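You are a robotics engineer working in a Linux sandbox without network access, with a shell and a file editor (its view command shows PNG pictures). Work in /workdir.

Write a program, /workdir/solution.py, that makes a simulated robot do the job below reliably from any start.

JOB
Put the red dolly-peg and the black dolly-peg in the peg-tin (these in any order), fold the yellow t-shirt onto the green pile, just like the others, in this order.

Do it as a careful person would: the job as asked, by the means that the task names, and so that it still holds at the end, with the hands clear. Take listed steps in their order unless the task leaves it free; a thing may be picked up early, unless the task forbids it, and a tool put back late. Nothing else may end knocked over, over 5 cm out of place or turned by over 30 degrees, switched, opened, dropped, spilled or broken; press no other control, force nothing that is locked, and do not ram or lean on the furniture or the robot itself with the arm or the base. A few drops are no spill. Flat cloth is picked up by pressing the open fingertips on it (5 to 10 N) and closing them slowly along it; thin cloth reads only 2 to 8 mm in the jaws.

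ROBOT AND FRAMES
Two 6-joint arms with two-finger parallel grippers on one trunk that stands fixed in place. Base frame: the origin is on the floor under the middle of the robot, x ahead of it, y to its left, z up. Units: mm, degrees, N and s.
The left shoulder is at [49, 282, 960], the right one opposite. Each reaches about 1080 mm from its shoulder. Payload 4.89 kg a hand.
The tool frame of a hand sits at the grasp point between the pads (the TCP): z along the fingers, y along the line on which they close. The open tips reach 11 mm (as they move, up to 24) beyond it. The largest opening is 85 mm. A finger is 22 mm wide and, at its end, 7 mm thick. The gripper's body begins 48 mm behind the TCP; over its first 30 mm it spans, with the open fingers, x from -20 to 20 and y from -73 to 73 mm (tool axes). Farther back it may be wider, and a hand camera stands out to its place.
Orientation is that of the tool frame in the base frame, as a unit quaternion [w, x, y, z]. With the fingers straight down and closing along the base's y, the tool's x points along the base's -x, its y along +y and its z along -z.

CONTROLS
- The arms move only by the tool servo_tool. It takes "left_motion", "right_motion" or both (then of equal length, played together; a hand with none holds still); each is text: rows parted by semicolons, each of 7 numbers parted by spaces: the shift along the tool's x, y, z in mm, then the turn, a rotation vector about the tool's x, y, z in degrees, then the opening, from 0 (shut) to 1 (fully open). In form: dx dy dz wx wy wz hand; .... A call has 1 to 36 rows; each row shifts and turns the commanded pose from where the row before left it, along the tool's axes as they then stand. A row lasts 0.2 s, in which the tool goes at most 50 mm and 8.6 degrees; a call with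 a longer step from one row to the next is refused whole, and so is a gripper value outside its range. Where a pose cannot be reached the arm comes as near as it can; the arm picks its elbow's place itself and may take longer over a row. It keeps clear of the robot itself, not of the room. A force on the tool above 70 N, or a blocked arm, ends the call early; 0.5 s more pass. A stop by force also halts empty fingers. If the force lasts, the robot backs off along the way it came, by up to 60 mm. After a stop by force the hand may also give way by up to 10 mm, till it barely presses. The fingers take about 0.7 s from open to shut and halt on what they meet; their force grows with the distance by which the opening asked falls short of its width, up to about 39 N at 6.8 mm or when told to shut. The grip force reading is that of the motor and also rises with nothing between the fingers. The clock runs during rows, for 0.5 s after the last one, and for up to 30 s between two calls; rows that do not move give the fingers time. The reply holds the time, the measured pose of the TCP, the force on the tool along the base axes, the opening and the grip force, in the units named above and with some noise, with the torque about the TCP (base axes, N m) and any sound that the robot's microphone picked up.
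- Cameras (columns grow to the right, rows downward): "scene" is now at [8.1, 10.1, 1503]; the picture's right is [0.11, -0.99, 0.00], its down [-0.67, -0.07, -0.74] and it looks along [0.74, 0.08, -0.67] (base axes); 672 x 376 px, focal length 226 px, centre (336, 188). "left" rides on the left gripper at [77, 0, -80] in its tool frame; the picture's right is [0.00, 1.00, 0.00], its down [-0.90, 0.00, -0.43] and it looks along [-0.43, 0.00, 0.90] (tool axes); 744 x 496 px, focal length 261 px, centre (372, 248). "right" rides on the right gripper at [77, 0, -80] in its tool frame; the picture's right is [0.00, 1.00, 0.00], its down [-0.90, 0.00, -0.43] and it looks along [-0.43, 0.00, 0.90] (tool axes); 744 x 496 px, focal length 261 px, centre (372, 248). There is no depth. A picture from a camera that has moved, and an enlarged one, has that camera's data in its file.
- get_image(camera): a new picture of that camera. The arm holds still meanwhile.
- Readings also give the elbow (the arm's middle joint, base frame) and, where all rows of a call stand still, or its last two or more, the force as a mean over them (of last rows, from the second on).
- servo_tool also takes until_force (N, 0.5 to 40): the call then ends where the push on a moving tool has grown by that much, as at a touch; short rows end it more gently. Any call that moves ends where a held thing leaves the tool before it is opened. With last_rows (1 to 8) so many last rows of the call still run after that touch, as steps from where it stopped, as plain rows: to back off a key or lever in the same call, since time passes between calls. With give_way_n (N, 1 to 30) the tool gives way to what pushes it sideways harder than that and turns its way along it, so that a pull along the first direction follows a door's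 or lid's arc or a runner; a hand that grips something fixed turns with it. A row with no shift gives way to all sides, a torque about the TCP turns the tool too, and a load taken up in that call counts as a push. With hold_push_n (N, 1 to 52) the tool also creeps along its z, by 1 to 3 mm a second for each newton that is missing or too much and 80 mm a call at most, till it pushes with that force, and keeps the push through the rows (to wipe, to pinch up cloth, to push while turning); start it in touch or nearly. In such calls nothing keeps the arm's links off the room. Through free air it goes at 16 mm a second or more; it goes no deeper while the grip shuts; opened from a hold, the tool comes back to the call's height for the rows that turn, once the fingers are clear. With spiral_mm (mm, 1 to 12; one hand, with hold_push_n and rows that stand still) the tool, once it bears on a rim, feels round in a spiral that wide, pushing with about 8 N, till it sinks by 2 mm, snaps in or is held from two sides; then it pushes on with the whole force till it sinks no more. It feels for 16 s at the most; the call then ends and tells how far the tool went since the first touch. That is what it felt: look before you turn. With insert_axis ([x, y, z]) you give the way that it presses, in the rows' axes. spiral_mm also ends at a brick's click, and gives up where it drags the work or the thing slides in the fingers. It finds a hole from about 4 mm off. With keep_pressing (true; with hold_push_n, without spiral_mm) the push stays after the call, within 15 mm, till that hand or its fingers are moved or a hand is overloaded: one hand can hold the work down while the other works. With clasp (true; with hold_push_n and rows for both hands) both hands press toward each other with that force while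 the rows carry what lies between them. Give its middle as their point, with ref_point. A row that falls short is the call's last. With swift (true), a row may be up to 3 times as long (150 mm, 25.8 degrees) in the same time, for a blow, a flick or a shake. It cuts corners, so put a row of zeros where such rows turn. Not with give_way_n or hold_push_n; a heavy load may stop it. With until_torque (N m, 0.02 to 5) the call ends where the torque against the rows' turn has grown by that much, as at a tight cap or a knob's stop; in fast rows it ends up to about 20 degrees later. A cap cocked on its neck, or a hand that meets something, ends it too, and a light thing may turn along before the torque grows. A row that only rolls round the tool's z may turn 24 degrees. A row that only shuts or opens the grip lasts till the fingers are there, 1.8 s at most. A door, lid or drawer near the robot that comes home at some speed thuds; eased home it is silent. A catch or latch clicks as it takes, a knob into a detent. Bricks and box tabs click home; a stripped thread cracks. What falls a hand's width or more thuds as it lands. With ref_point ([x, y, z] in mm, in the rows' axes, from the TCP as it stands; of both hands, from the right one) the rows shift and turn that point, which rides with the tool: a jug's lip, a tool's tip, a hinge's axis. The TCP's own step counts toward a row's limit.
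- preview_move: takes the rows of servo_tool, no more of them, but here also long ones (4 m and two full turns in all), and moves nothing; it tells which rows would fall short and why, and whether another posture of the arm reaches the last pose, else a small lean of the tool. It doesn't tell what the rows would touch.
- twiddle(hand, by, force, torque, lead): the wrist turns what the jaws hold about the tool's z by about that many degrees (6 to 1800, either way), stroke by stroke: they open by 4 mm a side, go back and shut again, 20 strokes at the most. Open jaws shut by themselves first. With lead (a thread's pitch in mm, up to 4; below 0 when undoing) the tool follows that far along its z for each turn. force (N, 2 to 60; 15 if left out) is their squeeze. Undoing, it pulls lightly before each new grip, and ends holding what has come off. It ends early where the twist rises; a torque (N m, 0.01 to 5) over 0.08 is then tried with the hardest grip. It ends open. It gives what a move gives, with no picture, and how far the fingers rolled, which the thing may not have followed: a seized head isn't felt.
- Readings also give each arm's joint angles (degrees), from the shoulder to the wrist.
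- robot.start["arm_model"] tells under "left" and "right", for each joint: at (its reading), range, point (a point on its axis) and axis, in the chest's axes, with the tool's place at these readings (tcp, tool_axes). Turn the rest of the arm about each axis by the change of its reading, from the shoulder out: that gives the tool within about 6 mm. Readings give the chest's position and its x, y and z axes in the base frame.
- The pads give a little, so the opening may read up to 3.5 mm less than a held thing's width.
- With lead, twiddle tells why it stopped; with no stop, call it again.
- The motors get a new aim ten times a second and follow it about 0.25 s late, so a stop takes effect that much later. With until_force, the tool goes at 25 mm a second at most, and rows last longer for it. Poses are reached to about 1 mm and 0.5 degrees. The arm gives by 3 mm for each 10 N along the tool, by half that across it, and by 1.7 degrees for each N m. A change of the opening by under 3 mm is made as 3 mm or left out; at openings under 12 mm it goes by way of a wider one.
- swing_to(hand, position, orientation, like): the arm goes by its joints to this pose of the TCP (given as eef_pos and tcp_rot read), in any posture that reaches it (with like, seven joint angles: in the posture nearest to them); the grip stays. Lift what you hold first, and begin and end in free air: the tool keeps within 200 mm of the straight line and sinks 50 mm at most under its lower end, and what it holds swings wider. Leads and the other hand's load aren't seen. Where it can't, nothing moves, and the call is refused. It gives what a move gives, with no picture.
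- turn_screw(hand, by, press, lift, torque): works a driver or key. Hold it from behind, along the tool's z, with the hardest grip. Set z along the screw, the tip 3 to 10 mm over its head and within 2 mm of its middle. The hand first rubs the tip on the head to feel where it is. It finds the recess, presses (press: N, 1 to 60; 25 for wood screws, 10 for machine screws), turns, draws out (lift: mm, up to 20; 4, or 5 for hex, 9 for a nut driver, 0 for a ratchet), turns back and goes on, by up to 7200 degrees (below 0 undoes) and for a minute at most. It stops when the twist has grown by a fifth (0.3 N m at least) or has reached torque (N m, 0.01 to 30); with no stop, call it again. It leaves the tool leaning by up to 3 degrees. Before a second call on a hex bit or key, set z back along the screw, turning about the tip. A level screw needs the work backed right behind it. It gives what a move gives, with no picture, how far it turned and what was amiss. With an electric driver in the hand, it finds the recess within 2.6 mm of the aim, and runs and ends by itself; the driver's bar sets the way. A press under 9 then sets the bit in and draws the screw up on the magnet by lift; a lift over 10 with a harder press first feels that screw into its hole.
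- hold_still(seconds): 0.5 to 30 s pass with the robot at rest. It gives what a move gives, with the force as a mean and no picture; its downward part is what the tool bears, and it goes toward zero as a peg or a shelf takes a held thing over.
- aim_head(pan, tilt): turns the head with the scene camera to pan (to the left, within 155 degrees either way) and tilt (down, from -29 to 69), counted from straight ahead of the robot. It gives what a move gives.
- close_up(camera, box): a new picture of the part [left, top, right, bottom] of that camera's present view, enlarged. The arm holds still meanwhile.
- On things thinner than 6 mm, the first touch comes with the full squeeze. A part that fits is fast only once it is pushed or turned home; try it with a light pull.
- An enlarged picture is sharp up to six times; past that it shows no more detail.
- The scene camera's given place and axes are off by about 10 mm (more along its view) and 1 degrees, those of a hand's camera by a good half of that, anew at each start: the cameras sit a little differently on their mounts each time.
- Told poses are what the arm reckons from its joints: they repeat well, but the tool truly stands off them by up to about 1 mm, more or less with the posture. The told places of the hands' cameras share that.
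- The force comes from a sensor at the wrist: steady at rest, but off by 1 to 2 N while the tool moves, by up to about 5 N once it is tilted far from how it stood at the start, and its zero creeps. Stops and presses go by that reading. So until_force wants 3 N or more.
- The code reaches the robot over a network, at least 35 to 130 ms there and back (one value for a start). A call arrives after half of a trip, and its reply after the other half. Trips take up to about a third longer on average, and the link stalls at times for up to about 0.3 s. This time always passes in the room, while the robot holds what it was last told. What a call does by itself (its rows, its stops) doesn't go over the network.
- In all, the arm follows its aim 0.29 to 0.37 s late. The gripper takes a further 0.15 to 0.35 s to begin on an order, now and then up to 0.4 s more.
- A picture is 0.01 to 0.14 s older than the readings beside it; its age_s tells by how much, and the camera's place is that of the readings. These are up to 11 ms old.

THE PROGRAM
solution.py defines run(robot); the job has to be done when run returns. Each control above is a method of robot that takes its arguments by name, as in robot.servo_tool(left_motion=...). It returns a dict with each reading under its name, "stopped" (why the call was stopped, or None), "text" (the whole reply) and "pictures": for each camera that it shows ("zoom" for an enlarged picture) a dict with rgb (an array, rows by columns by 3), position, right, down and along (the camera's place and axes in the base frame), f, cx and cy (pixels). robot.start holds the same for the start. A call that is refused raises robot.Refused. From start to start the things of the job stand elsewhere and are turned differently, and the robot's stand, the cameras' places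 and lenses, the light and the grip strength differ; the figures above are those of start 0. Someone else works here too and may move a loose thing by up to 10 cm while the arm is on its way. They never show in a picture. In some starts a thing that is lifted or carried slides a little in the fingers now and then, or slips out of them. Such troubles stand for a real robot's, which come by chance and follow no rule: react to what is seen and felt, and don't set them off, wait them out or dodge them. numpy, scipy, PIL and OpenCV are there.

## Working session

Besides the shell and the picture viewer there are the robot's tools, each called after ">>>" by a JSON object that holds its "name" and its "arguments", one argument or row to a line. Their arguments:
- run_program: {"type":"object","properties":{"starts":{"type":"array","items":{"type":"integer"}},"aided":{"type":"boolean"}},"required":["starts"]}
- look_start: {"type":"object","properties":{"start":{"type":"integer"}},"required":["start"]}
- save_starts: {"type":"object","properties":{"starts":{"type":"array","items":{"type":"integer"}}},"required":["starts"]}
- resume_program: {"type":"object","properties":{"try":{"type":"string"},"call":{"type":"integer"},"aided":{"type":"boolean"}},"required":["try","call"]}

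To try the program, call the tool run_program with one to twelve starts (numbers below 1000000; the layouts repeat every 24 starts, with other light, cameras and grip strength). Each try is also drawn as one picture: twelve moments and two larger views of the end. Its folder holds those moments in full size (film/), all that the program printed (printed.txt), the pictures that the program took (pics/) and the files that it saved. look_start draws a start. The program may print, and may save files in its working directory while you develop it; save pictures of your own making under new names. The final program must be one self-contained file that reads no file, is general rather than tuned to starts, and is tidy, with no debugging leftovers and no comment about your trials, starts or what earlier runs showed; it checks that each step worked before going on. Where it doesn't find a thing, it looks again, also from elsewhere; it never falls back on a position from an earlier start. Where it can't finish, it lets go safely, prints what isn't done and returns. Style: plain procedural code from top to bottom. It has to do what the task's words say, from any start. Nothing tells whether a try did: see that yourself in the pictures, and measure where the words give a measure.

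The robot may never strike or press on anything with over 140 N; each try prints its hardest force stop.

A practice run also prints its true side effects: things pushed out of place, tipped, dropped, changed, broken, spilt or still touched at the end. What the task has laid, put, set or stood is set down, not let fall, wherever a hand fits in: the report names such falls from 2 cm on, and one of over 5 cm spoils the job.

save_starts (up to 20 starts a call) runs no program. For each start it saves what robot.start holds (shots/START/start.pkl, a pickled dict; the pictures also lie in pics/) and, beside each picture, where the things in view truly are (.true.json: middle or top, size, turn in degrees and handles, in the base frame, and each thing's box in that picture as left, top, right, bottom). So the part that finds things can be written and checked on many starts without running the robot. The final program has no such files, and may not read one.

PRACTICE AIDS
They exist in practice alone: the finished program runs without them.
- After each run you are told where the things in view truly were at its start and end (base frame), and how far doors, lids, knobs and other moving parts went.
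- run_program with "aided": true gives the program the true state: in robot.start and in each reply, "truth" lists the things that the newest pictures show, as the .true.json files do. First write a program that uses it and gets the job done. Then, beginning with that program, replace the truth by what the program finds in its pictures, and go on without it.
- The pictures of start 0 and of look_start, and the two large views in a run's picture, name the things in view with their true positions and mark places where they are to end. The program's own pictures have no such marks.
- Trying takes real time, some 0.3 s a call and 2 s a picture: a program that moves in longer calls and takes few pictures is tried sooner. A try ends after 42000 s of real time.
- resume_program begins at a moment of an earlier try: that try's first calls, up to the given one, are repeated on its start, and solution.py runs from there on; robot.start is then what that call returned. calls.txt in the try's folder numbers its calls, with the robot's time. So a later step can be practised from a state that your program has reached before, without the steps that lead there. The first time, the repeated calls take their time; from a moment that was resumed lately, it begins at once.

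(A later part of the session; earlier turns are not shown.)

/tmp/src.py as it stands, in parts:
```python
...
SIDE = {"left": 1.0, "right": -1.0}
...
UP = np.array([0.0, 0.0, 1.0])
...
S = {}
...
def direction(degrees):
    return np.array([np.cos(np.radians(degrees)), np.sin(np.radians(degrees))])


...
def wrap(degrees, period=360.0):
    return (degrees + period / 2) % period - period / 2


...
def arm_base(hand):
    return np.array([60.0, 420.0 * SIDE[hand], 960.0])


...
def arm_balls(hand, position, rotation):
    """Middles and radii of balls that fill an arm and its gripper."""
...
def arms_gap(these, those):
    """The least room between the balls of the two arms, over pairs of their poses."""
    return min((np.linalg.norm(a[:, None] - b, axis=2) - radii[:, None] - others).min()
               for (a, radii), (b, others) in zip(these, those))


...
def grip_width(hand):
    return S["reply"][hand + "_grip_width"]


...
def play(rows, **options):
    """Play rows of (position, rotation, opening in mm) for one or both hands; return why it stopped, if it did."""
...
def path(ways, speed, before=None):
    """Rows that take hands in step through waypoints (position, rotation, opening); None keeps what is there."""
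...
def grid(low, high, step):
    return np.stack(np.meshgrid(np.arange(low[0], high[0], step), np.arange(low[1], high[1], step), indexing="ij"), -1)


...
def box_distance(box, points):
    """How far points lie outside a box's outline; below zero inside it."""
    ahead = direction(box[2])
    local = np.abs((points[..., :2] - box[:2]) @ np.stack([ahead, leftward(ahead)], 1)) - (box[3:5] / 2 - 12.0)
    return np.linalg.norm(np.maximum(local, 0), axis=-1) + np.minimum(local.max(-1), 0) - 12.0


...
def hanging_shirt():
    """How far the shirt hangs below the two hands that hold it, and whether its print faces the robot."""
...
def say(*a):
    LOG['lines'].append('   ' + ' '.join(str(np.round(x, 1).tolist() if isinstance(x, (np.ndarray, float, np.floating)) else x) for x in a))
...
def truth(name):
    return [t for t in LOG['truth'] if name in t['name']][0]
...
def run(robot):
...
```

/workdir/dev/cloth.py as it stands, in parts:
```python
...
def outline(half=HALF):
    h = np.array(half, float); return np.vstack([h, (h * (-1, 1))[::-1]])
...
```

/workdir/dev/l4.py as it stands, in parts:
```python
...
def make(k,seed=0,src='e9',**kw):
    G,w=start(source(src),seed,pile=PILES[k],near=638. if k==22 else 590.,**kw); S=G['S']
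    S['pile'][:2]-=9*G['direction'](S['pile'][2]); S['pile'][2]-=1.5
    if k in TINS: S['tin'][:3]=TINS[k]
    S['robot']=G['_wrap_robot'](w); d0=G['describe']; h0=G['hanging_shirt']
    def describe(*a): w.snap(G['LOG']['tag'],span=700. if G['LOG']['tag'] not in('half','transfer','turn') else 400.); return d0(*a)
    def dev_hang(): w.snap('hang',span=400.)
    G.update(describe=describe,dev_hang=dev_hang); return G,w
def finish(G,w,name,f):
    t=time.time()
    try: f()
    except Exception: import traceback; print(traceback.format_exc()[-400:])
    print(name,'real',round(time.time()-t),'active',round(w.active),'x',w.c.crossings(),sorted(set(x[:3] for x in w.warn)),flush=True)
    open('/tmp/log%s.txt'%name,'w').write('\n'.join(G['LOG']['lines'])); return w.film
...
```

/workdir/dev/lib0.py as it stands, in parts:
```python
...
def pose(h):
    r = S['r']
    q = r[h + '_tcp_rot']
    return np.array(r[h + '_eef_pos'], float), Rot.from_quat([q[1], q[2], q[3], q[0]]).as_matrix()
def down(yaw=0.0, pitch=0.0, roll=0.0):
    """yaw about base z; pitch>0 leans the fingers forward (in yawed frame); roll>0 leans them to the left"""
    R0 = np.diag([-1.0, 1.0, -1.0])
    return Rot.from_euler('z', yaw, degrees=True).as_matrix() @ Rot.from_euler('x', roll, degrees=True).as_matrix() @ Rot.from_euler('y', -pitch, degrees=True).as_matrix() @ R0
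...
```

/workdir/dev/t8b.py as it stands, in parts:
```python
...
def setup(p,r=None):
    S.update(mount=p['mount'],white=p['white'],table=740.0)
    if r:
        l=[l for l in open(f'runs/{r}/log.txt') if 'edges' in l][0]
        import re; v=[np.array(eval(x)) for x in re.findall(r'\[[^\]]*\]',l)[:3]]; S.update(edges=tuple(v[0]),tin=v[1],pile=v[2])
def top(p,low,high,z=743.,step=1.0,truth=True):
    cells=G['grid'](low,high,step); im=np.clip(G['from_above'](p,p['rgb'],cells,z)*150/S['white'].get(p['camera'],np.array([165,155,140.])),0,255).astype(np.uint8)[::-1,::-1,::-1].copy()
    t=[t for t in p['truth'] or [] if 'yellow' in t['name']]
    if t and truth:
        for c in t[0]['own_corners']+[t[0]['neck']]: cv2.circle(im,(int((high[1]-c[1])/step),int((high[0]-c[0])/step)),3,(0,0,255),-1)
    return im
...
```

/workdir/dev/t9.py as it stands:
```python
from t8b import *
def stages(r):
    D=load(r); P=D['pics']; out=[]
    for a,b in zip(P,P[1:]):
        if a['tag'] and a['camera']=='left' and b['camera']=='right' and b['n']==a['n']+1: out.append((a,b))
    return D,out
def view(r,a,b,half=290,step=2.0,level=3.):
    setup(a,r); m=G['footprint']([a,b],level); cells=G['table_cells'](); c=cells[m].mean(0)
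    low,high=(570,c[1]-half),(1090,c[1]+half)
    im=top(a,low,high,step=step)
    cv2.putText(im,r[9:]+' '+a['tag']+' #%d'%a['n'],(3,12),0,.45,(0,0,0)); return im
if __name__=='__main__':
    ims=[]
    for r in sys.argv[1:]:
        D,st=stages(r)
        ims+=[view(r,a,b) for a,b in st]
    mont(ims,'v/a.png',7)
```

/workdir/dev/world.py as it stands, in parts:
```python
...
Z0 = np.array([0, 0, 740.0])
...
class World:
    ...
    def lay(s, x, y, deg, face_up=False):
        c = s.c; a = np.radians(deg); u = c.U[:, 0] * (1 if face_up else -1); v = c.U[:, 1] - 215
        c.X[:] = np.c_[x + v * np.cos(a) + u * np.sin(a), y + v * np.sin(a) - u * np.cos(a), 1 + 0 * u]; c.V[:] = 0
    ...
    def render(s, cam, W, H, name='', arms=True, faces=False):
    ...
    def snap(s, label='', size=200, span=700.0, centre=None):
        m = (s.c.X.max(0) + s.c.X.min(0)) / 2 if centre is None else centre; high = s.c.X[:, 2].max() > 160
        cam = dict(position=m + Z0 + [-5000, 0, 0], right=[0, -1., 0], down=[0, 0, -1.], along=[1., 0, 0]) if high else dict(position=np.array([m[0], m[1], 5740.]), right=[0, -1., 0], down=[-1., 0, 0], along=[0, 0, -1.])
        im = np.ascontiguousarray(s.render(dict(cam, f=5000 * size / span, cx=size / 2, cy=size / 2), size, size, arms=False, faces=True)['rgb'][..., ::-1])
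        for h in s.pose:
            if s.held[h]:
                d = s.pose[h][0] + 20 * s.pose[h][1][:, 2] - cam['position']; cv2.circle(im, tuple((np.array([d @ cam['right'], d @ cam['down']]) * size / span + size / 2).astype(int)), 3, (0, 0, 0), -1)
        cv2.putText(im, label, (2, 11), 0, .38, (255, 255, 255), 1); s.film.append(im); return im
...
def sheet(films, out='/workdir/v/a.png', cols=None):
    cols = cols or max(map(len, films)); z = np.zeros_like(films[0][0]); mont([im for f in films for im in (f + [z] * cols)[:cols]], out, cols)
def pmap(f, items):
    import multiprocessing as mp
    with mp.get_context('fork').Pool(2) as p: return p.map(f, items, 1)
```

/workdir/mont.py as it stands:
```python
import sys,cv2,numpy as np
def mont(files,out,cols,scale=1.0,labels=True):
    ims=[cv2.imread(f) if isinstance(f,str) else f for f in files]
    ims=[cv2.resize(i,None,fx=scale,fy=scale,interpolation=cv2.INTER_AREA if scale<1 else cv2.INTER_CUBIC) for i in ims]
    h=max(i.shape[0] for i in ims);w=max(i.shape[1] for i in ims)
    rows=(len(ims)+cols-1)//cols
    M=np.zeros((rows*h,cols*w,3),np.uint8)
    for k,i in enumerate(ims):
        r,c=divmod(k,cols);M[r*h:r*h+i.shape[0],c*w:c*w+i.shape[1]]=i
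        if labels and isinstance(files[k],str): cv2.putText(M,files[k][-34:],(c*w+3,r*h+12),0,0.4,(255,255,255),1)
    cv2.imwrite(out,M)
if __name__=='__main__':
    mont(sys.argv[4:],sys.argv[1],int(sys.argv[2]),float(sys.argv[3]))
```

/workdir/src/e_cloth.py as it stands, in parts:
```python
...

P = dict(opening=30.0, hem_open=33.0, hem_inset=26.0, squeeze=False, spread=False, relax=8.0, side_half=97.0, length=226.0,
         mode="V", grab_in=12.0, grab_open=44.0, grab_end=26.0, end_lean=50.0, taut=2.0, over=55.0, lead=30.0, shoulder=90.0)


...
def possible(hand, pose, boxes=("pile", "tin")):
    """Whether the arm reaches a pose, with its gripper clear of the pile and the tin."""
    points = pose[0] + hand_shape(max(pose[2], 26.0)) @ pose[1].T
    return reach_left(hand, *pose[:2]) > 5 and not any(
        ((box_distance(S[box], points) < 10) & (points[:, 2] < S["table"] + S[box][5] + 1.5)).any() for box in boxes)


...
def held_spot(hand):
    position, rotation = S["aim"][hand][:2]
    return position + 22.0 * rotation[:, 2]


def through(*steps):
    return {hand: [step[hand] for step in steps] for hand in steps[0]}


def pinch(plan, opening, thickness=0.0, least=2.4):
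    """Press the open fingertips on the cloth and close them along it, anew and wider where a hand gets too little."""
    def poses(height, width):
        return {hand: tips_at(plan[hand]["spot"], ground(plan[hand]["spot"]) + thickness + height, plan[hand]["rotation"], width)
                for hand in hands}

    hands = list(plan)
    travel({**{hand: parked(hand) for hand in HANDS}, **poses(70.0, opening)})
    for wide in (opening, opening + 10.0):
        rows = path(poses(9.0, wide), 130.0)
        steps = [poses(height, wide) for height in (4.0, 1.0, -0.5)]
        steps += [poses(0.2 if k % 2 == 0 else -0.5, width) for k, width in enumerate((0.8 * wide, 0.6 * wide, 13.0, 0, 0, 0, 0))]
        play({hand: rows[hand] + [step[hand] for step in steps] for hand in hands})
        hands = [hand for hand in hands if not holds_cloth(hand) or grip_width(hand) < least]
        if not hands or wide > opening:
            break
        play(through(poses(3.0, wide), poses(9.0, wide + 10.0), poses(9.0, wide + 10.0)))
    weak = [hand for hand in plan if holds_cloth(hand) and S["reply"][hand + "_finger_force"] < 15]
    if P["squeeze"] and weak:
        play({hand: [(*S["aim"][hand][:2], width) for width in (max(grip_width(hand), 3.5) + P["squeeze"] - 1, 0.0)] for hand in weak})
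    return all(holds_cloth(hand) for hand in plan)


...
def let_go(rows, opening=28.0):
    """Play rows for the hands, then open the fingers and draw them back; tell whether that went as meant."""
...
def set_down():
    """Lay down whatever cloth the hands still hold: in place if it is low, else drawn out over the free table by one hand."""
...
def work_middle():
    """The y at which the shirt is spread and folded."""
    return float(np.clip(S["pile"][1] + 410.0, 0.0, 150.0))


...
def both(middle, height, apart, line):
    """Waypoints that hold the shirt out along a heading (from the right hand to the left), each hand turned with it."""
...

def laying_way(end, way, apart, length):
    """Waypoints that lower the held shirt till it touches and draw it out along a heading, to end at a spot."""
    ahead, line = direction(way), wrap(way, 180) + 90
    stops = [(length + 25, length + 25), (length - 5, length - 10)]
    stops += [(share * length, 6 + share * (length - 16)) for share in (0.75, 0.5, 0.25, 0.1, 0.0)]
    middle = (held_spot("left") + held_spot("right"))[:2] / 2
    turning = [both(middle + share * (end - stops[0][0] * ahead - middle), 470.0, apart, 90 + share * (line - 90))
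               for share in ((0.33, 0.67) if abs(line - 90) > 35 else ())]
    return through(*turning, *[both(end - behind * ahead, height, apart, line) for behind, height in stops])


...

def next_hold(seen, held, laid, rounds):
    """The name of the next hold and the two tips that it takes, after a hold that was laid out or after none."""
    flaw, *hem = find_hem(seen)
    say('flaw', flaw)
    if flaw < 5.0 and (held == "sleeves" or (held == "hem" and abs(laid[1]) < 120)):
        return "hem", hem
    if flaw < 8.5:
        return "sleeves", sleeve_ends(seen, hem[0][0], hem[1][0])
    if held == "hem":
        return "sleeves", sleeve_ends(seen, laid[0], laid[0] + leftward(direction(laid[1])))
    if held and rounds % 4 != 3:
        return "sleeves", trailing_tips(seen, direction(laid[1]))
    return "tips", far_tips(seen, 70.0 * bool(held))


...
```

View /workdir/v/a.png

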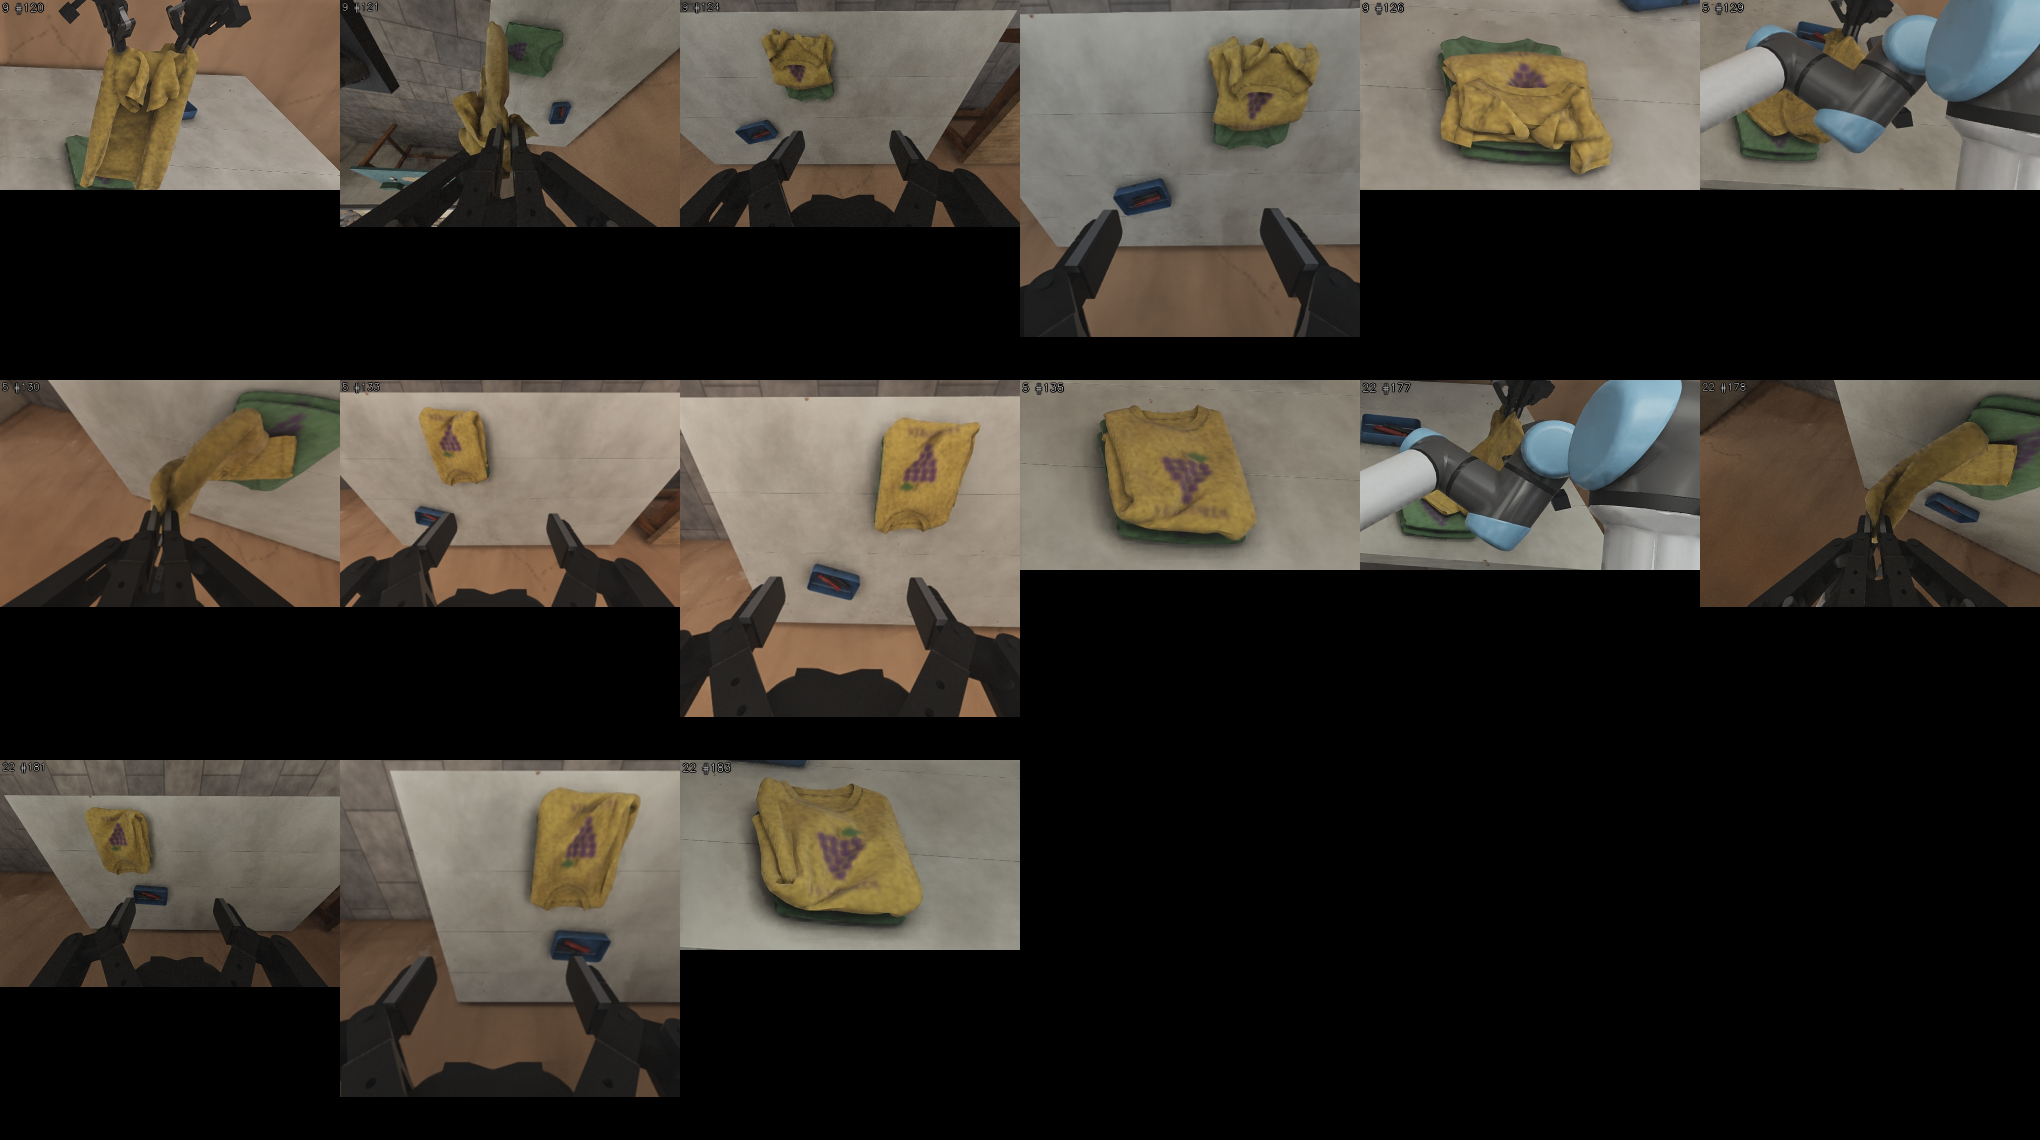

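```bash
cd /workdir && cp src/e_cloth.py dev/old4_e_cloth.py && cp src/f_fold.py dev/old4_f_fold.py && python3 - <<'EOF'
import re
s=open('src/e_cloth.py').read()
s=s.replace('''P = dict(opening=30.0, hem_open=33.0, hem_inset=26.0, squeeze=False, spread=False, relax=8.0, side_half=97.0, length=226.0,
         mode="V", grab_in=12.0, grab_open=44.0, grab_end=26.0, end_lean=50.0, taut=2.0, over=55.0, lead=30.0, shoulder=90.0)
''','''P = dict(opening=30.0, hem_open=33.0, hem_inset=26.0, relax=8.0, side_half=98.0, length=220.0, dip=240.0,
         side_in=10.0, sleeve_in=12.0, sleeve_way=0.0, side_sweep=0.0, half_in=8.0, half_open=34.0, half_sweep=0.0, half_across=64.0,
         mode="X", grab_in=6.0, grab_open=36.0, grab_end=45.0, grab_top=62.0, end_lean=50.0, taut=2.0, over=55.0, grab_sweep=0.0)
''')
s=s.replace('''    if P["squeeze"] and weak:
        play({hand: [(*S["aim"][hand][:2], width) for width in (max(grip_width(hand), 3.5) + P["squeeze"] - 1, 0.0)] for hand in weak})
''','''    if weak:
        play({hand: [(*S["aim"][hand][:2], width) for width in (max(grip_width(hand), 3.5) + 2.0, 0.0)] for hand in weak})
''')
old=s[s.index('def laying_way('):s.index('def next_hold(')]
new='''def laying_way(end, way, apart, length, dip):
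    """Waypoints that lower the held shirt till it touches and draw it out along a heading, to end at a spot.

    With a dip, its lower part is first laid the other way round and lifted again, which opens sleeves that hang folded."""
    ahead, line = direction(way), wrap(way, 180) + 90
    stops = [(40, length + 25), (70, length - 15), (65 + dip, length - dip - 5), (90 + dip, length + 35)] if dip else []
    stops += [(length + 25, length + 25), (length - 5, length - 10)]
    stops += [(share * length, 6 + share * (length - 16)) for share in (0.75, 0.5, 0.25, 0.1, 0.0)]
    middle = (held_spot("left") + held_spot("right"))[:2] / 2
    turning = [both(middle + share * (end - stops[0][0] * ahead - middle), 470.0, apart, 90 + share * (line - 90))
               for share in ((0.33, 0.67) if abs(line - 90) > 35 else ())]
    evening = (end - length * ahead)[1] / 10 if dip else 0.0
    return through(*turning, *[both(end - behind * ahead, height, apart, line - evening * np.clip((behind - length + 70) / 95, 0, 1))
                               for behind, height in stops])


def plan_laying(apart, length, ways, outline, margin, dip):
    """Where the hands end and their heading on the way there, so that an outline (behind, aside) lies free and in reach."""
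    near, _, left = S["edges"]
    ends = grid((near + 10, max(S["pile"][1] + 140, -200)), (1100.0, left - 100), 10.0).reshape(-1, 1, 2)
    choices = []
    for way in ways:
        ahead, across = direction(way), direction(wrap(way, 180) + 90)
        points = ends - outline[:, :1] * ahead + outline[:, 1:] * across
        room = np.min([box_distance(S["pile"], points) - 15, box_distance(S["tin"], points) - 15,
                       points[..., 0] - near - margin, left - 10 - points[..., 1]], 0).min(1)
        far = np.max([np.linalg.norm(ends[:, 0] - back * ahead + SIDE[hand] * apart / 2 * across - arm_base(hand)[:2], axis=1)
                      for hand in HANDS for back in (0.0, length + 25)], 0)
        if dip:
            cost = far + 3.0 * abs(wrap(way, 180)) - 8 * np.minimum(room, 0) + np.abs(ends[:, 0, 1] - work_middle())
        else:
            cost = far + 0.5 * abs(wrap(way, 180)) - 3 * np.minimum(room, 0) + 20 * np.maximum(far - 1058, 0)
        choices += [(cost[k], ends[k, 0], way) for k in np.argsort(cost)[:40]]
    for _, end, way in sorted(choices, key=lambda choice: choice[0]):
        poses = laying_way(end, way, apart, length, dip)
        if (all(possible(hand, pose) for hand in HANDS for pose in poses[hand])
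                and arms_gap(*([arm_balls(hand, *pose[:2]) for pose in poses[hand]] for hand in HANDS)) > 18):
            return end, way
    return None


def lay_out(apart, by_hem):
    """Lay the held shirt out; return where the hands ended and their heading, or None.

    Hanging by its hem with its front to the robot, it is laid face down. With its back to the robot it is laid sideways,
    so that the hands can change corners."""
    length, print_shows = hanging_shirt()
    ways, margin, dip = np.arange(-30.0, 31.0, 7.5), np.clip(415.0 - length, 10.0, 30.0), 0.0
    half = [(behind, max(apart / 2 + 25, 200) if behind < 100 else 200) for behind in np.linspace(-15, length, 7)]
    if by_hem and print_shows:
        ways, margin, dip = ways + 180, 14.0, P["dip"]
        half = [(-15, 160), (100, 160), (210, 205), (255, 228), (295, 250), (320, 215), (345, 175), (370, 140), (388, 95), (405, 52)]
    elif by_hem:
        ways, margin, half = [-89.0], 25.0, [(behind, 160) for behind in (-12, 200, length)]
    plan = plan_laying(apart, length, ways, np.array([(behind, aside * k) for behind, aside in half for k in (-1, 0, 1)]), margin, dip)
    say('lay', plan, apart, length, print_shows)
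    if plan is None:
        set_down()
        return None
    rows = path(laying_way(*plan, apart, length, dip), 230.0)
    for hand in HANDS if by_hem else ():
        position, rotation, _ = rows[hand][-1]
        rows[hand] += [(position - drop * UP, rotation, width) for drop, width in ((4, 0), (6, 0), (6.7, 16), (6, 28), (6.7, 34))]
    return plan if let_go(rows, 34.0 if by_hem else 28.0) else None


'''
s=s.replace(old,new)
s=s.replace('return float(np.clip(S["pile"][1] + 410.0, 0.0, 150.0))','return float(np.clip(S["pile"][1] + 410.0, 60.0, 150.0))')
open('src/e_cloth.py','w').write(s)
EOF
cat > dev/l8.py <<'EOF'
from l4 import *
def one(a):
    k,dip=a
    G,w=make(k); G['P'].update(dip=dip); S=G['S']; w.lay(900,700,0); w.c.run(.1); G['make_room']()
    w.lay(w.edges[0]+250,G['work_middle'](),0); w.c.run(.3)
    def f():
        seen=G['look_at_shirt'](60.); hem=G['find_hem'](seen)[1:]; plan=G['plan_hold'](hem,26.,True)[1]; G['pinch'](plan,33.); apart=G['hold_up'](plan); w.snap('hang')
        r=G['lay_out'](apart,True); print(k,r,apart, S['pile'][:3].round(), S['tin'][:3]); G['look_at_shirt'](60.); print(np.round(w.truth()[0]['own_corners']).tolist())
    return finish(G,w,k,f)
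if __name__=='__main__': sheet(pmap(one,[(0,0.),(0,240.),(19,240.),(22,240.),(23,240.),(20,240.)]))
EOF
time python3 dev/l8.py
```

```text
0 (array([620.,   0.]), np.float64(180.0)) 309.2655096255765 [ 756. -360.  -12.] [1070. -362.   90.]
[[632.0, 127.0, 741.0], [600.0, -151.0, 741.0], [916.0, -226.0, 743.0], [926.0, 183.0, 741.0]]
0 real 5 active 12 x 0 []
0 (array([620.,  60.]), np.float64(180.0)) 309.2655096255765 [ 756. -360.  -12.] [1070. -362.   90.]
[[629.0, 188.0, 745.0], [600.0, -90.0, 741.0], [916.0, -165.0, 743.0], [919.0, 283.0, 741.0]]
0 real 7 active 15 x 0 []
19 (array([620., 110.]), np.float64(180.0)) 311.5643747250867 [ 749. -352.    7.] [1034. -148.  -74.]
[[630.0, 236.0, 741.0], [598.0, -40.0, 741.0], [924.0, -109.0, 741.0], [921.0, 331.0, 741.0]]
19 real 7 active 15 x 0 []
22 (array([668.,  60.]), np.float64(180.0)) 309.62615187545083 [ 841. -397.   -8.] [1079. -194.   87.]
[[648.0, 217.0, 741.0], [648.0, -89.0, 741.0], [964.0, -125.0, 744.0], [970.0, 259.0, 741.0]]
22 real 7 active 15 x 0 []
23 (array([620.,  60.]), np.float64(180.0)) 311.5646674547253 [ 793. -372.   25.] [1074. -194.  -56.]
[[623.0, 192.0, 746.0], [600.0, -91.0, 741.0], [916.0, -164.0, 742.0], [921.0, 294.0, 742.0]]
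23 real 7 active 15 x 0 []
20 (array([620.,  60.]), np.float64(180.0)) 310.76232262744367 [ 794. -345.  -17.] [1075. -258.   89.]
[[627.0, 187.0, 745.0], [600.0, -92.0, 741.0], [916.0, -165.0, 742.0], [921.0, 293.0, 742.0]]
20 real 7 active 15 x 0 []
real	0m22.094s
user	0m41.857s
sys	0m0.469s
```

View /workdir/v/a.png

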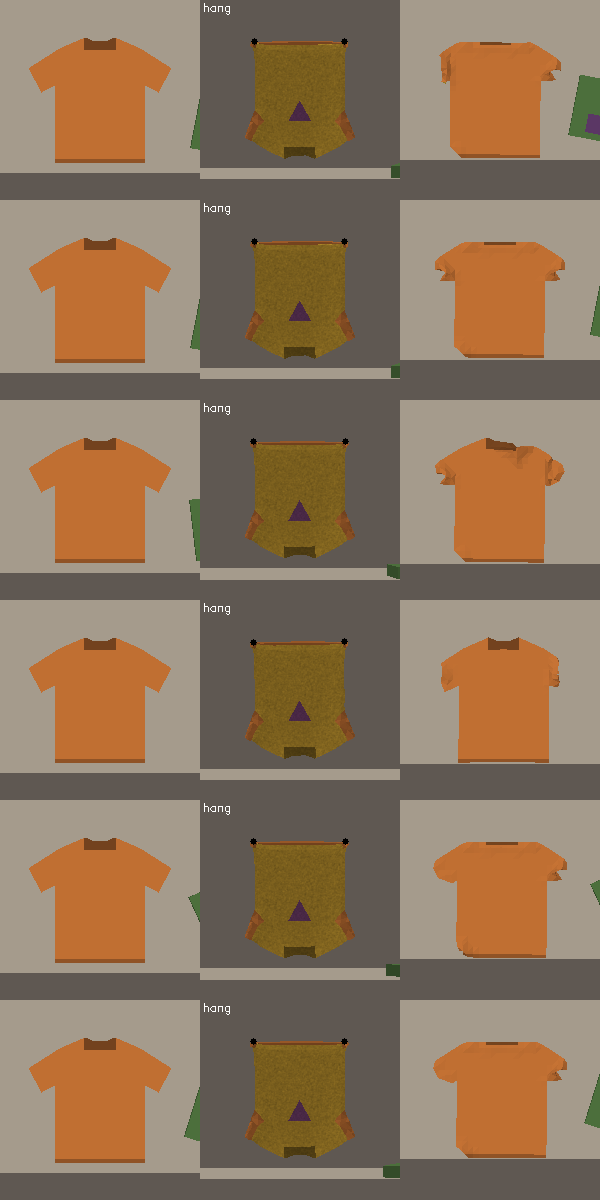

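```bash
cd /workdir && cat >> dev/world.py <<'EOF'
def filming(w, every=.4, span=560., size=170, view=(-.35, -.75, .55), count=14):
    """Take oblique pictures while the world advances."""
    a0 = w.advance; st = dict(t=0); frames = []
    def adv(dt):
        a0(dt); st['t'] += dt
        if st['t'] >= every - 1e-6 and len(frames) < count:
            st['t'] = 0; m = (w.c.X.max(0) + w.c.X.min(0)) / 2; v = np.array(view) / np.linalg.norm(view); r = np.cross(-v, [0, 0, 1.]); r /= np.linalg.norm(r)
            cam = dict(position=m + Z0 + 5000 * v, right=r, down=np.cross(-v, r), along=-v, f=5000 * size / span, cx=size / 2, cy=size / 2)
            frames.append(np.ascontiguousarray(w.render(cam, size, size, arms=False, faces=True)['rgb'][..., ::-1]))
    w.advance = adv
    def stop(): w.advance = a0; w.film += frames
    return stop
EOF
cat > dev/l8.py <<'EOF'
from l4 import *
def one(a):
    k,kw=a
    G,w=make(k); G['P'].update(kw); S=G['S']; w.lay(900,700,0); w.c.run(.1); G['make_room']()
    w.lay(w.edges[0]+250,G['work_middle'](),0); w.c.run(.3)
    def f():
        seen=G['look_at_shirt'](60.); hem=G['find_hem'](seen)[1:]; plan=G['plan_hold'](hem,26.,True)[1]; G['pinch'](plan,33.); apart=G['hold_up'](plan); w.film=[]
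        stop=filming(w,.45,count=13,view=(-.5,-.75,.35),size=150)
        r=G['lay_out'](apart,True); stop(); print(k,r,apart,[l for l in G['LOG']['lines'] if 'lay' in l]); w.snap('',size=150); print(np.round(w.truth()[0]['own_corners']).tolist())
    return finish(G,w,k,f)
if __name__=='__main__': sheet(pmap(one,[(0,dict(dip=0.)),(0,dict(dip=240.)),(19,dict(dip=280.)),(22,dict(dip=240.))]))
EOF
time python3 dev/l8.py
```

```text
0 (array([620.,   0.]), np.float64(180.0)) 309.2655096255765 ['   lay (array([620.,   0.]), np.float64(180.0)) 309.3 384.7 True']
[[632.0, 127.0, 741.0], [600.0, -151.0, 741.0], [916.0, -226.0, 743.0], [926.0, 183.0, 741.0]]
0 real 6 active 12 x 0 []
0 (array([620.,  60.]), np.float64(180.0)) 309.2655096255765 ['   lay (array([620.,  60.]), np.float64(180.0)) 309.3 384.7 True']
[[629.0, 188.0, 745.0], [600.0, -90.0, 741.0], [916.0, -165.0, 743.0], [919.0, 283.0, 741.0]]
0 real 7 active 15 x 0 []
19 (array([620., 110.]), np.float64(180.0)) 311.5643747250867 ['   lay (array([620., 110.]), np.float64(180.0)) 311.6 381.4 True']
[[629.0, 234.0, 741.0], [601.0, -43.0, 741.0], [911.0, -92.0, 741.0], [920.0, 331.0, 741.0]]
19 real 7 active 16 x 0 []
22 (array([668.,  60.]), np.float64(180.0)) 309.62615187545083 ['   lay (array([668.,  60.]), np.float64(180.0)) 309.6 384.6 True']
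[[648.0, 217.0, 741.0], [648.0, -89.0, 741.0], [964.0, -125.0, 744.0], [970.0, 259.0, 741.0]]
22 real 7 active 15 x 0 []
real	0m15.575s
user	0m29.005s
sys	0m0.348s
```

View /workdir/v/a.png

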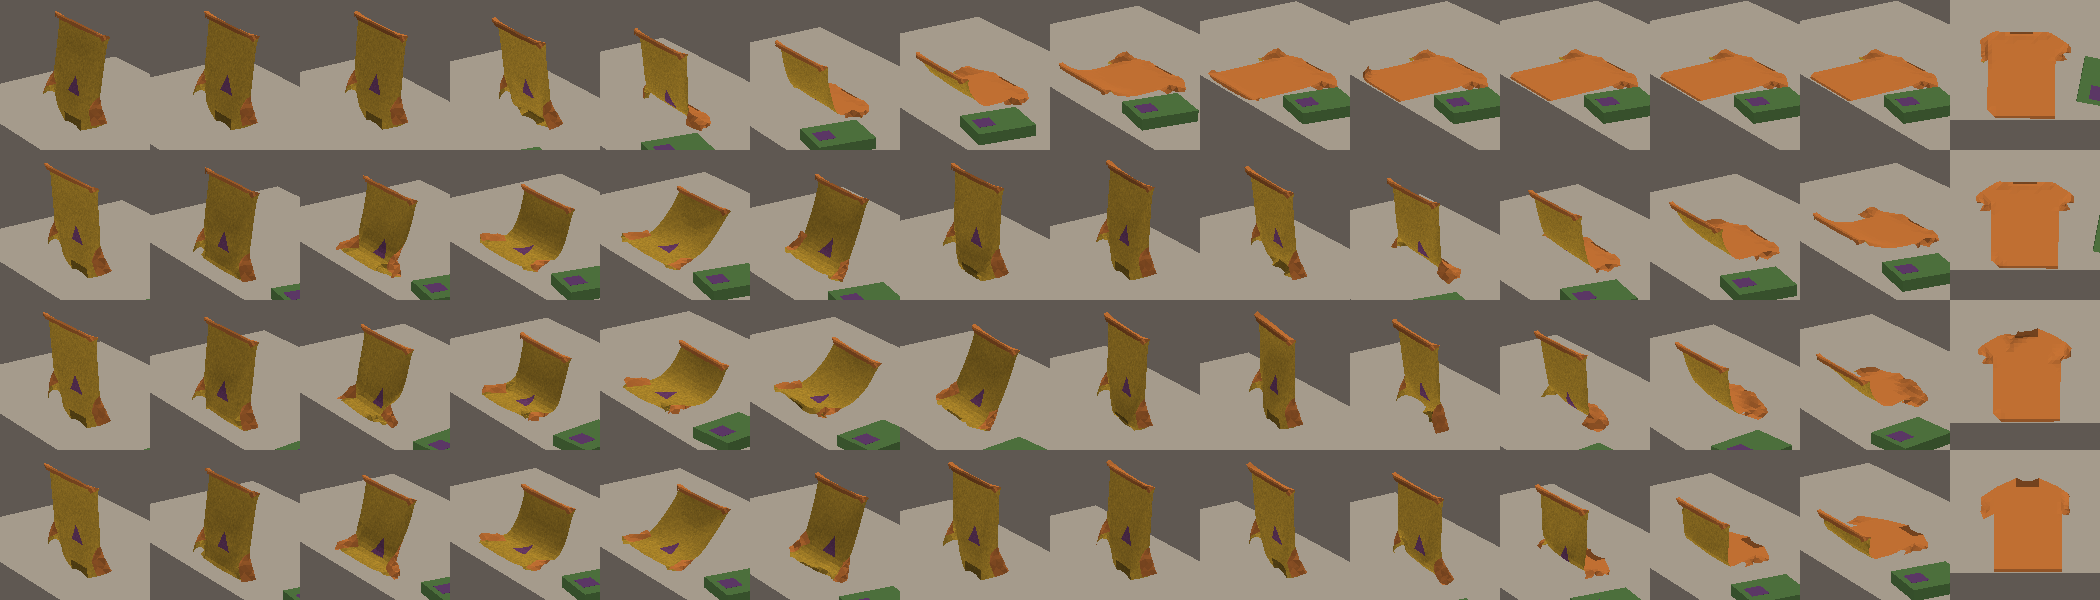

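```bash
cd /workdir && cat > dev/t15.py <<'EOF'
from t9 import *
ims=[]
for r in sys.argv[1:]:
    D,st=stages(r); lie=D['data']['lie']
    p=[p for p in D['pics'] if p['tag']=='hem' and p['camera']=='scene'][-1]
    im=bgr(p,r[4:]); ims.append(cv2.resize(im[100:376,170:502],(498,414),interpolation=cv2.INTER_CUBIC))
    a,b=[s for s in st if s[0]['tag']=='hem'][-1]; setup(a,r); c=G['to_table'](lie,(0,320))
    ims.append(cv2.resize(top(a,c-(140,270),c+(139.9,269.9),z=746.,step=.68),(794,414)))
    a,b=[s for s in st if s[0]['tag']=='side-1'][-1]
    ims.append(cv2.resize(top(a,c-(140,130),c+(139.9,129.9),z=750.,step=.68),(382,414)))
cv2.imwrite('v/a.png',np.vstack([np.hstack(ims[i:i+3]) for i in range(0,len(ims),3)]))
EOF
python3 dev/t15.py 013_start0 013_start22 013_start9 013_start20
```

```text
(no output)
```

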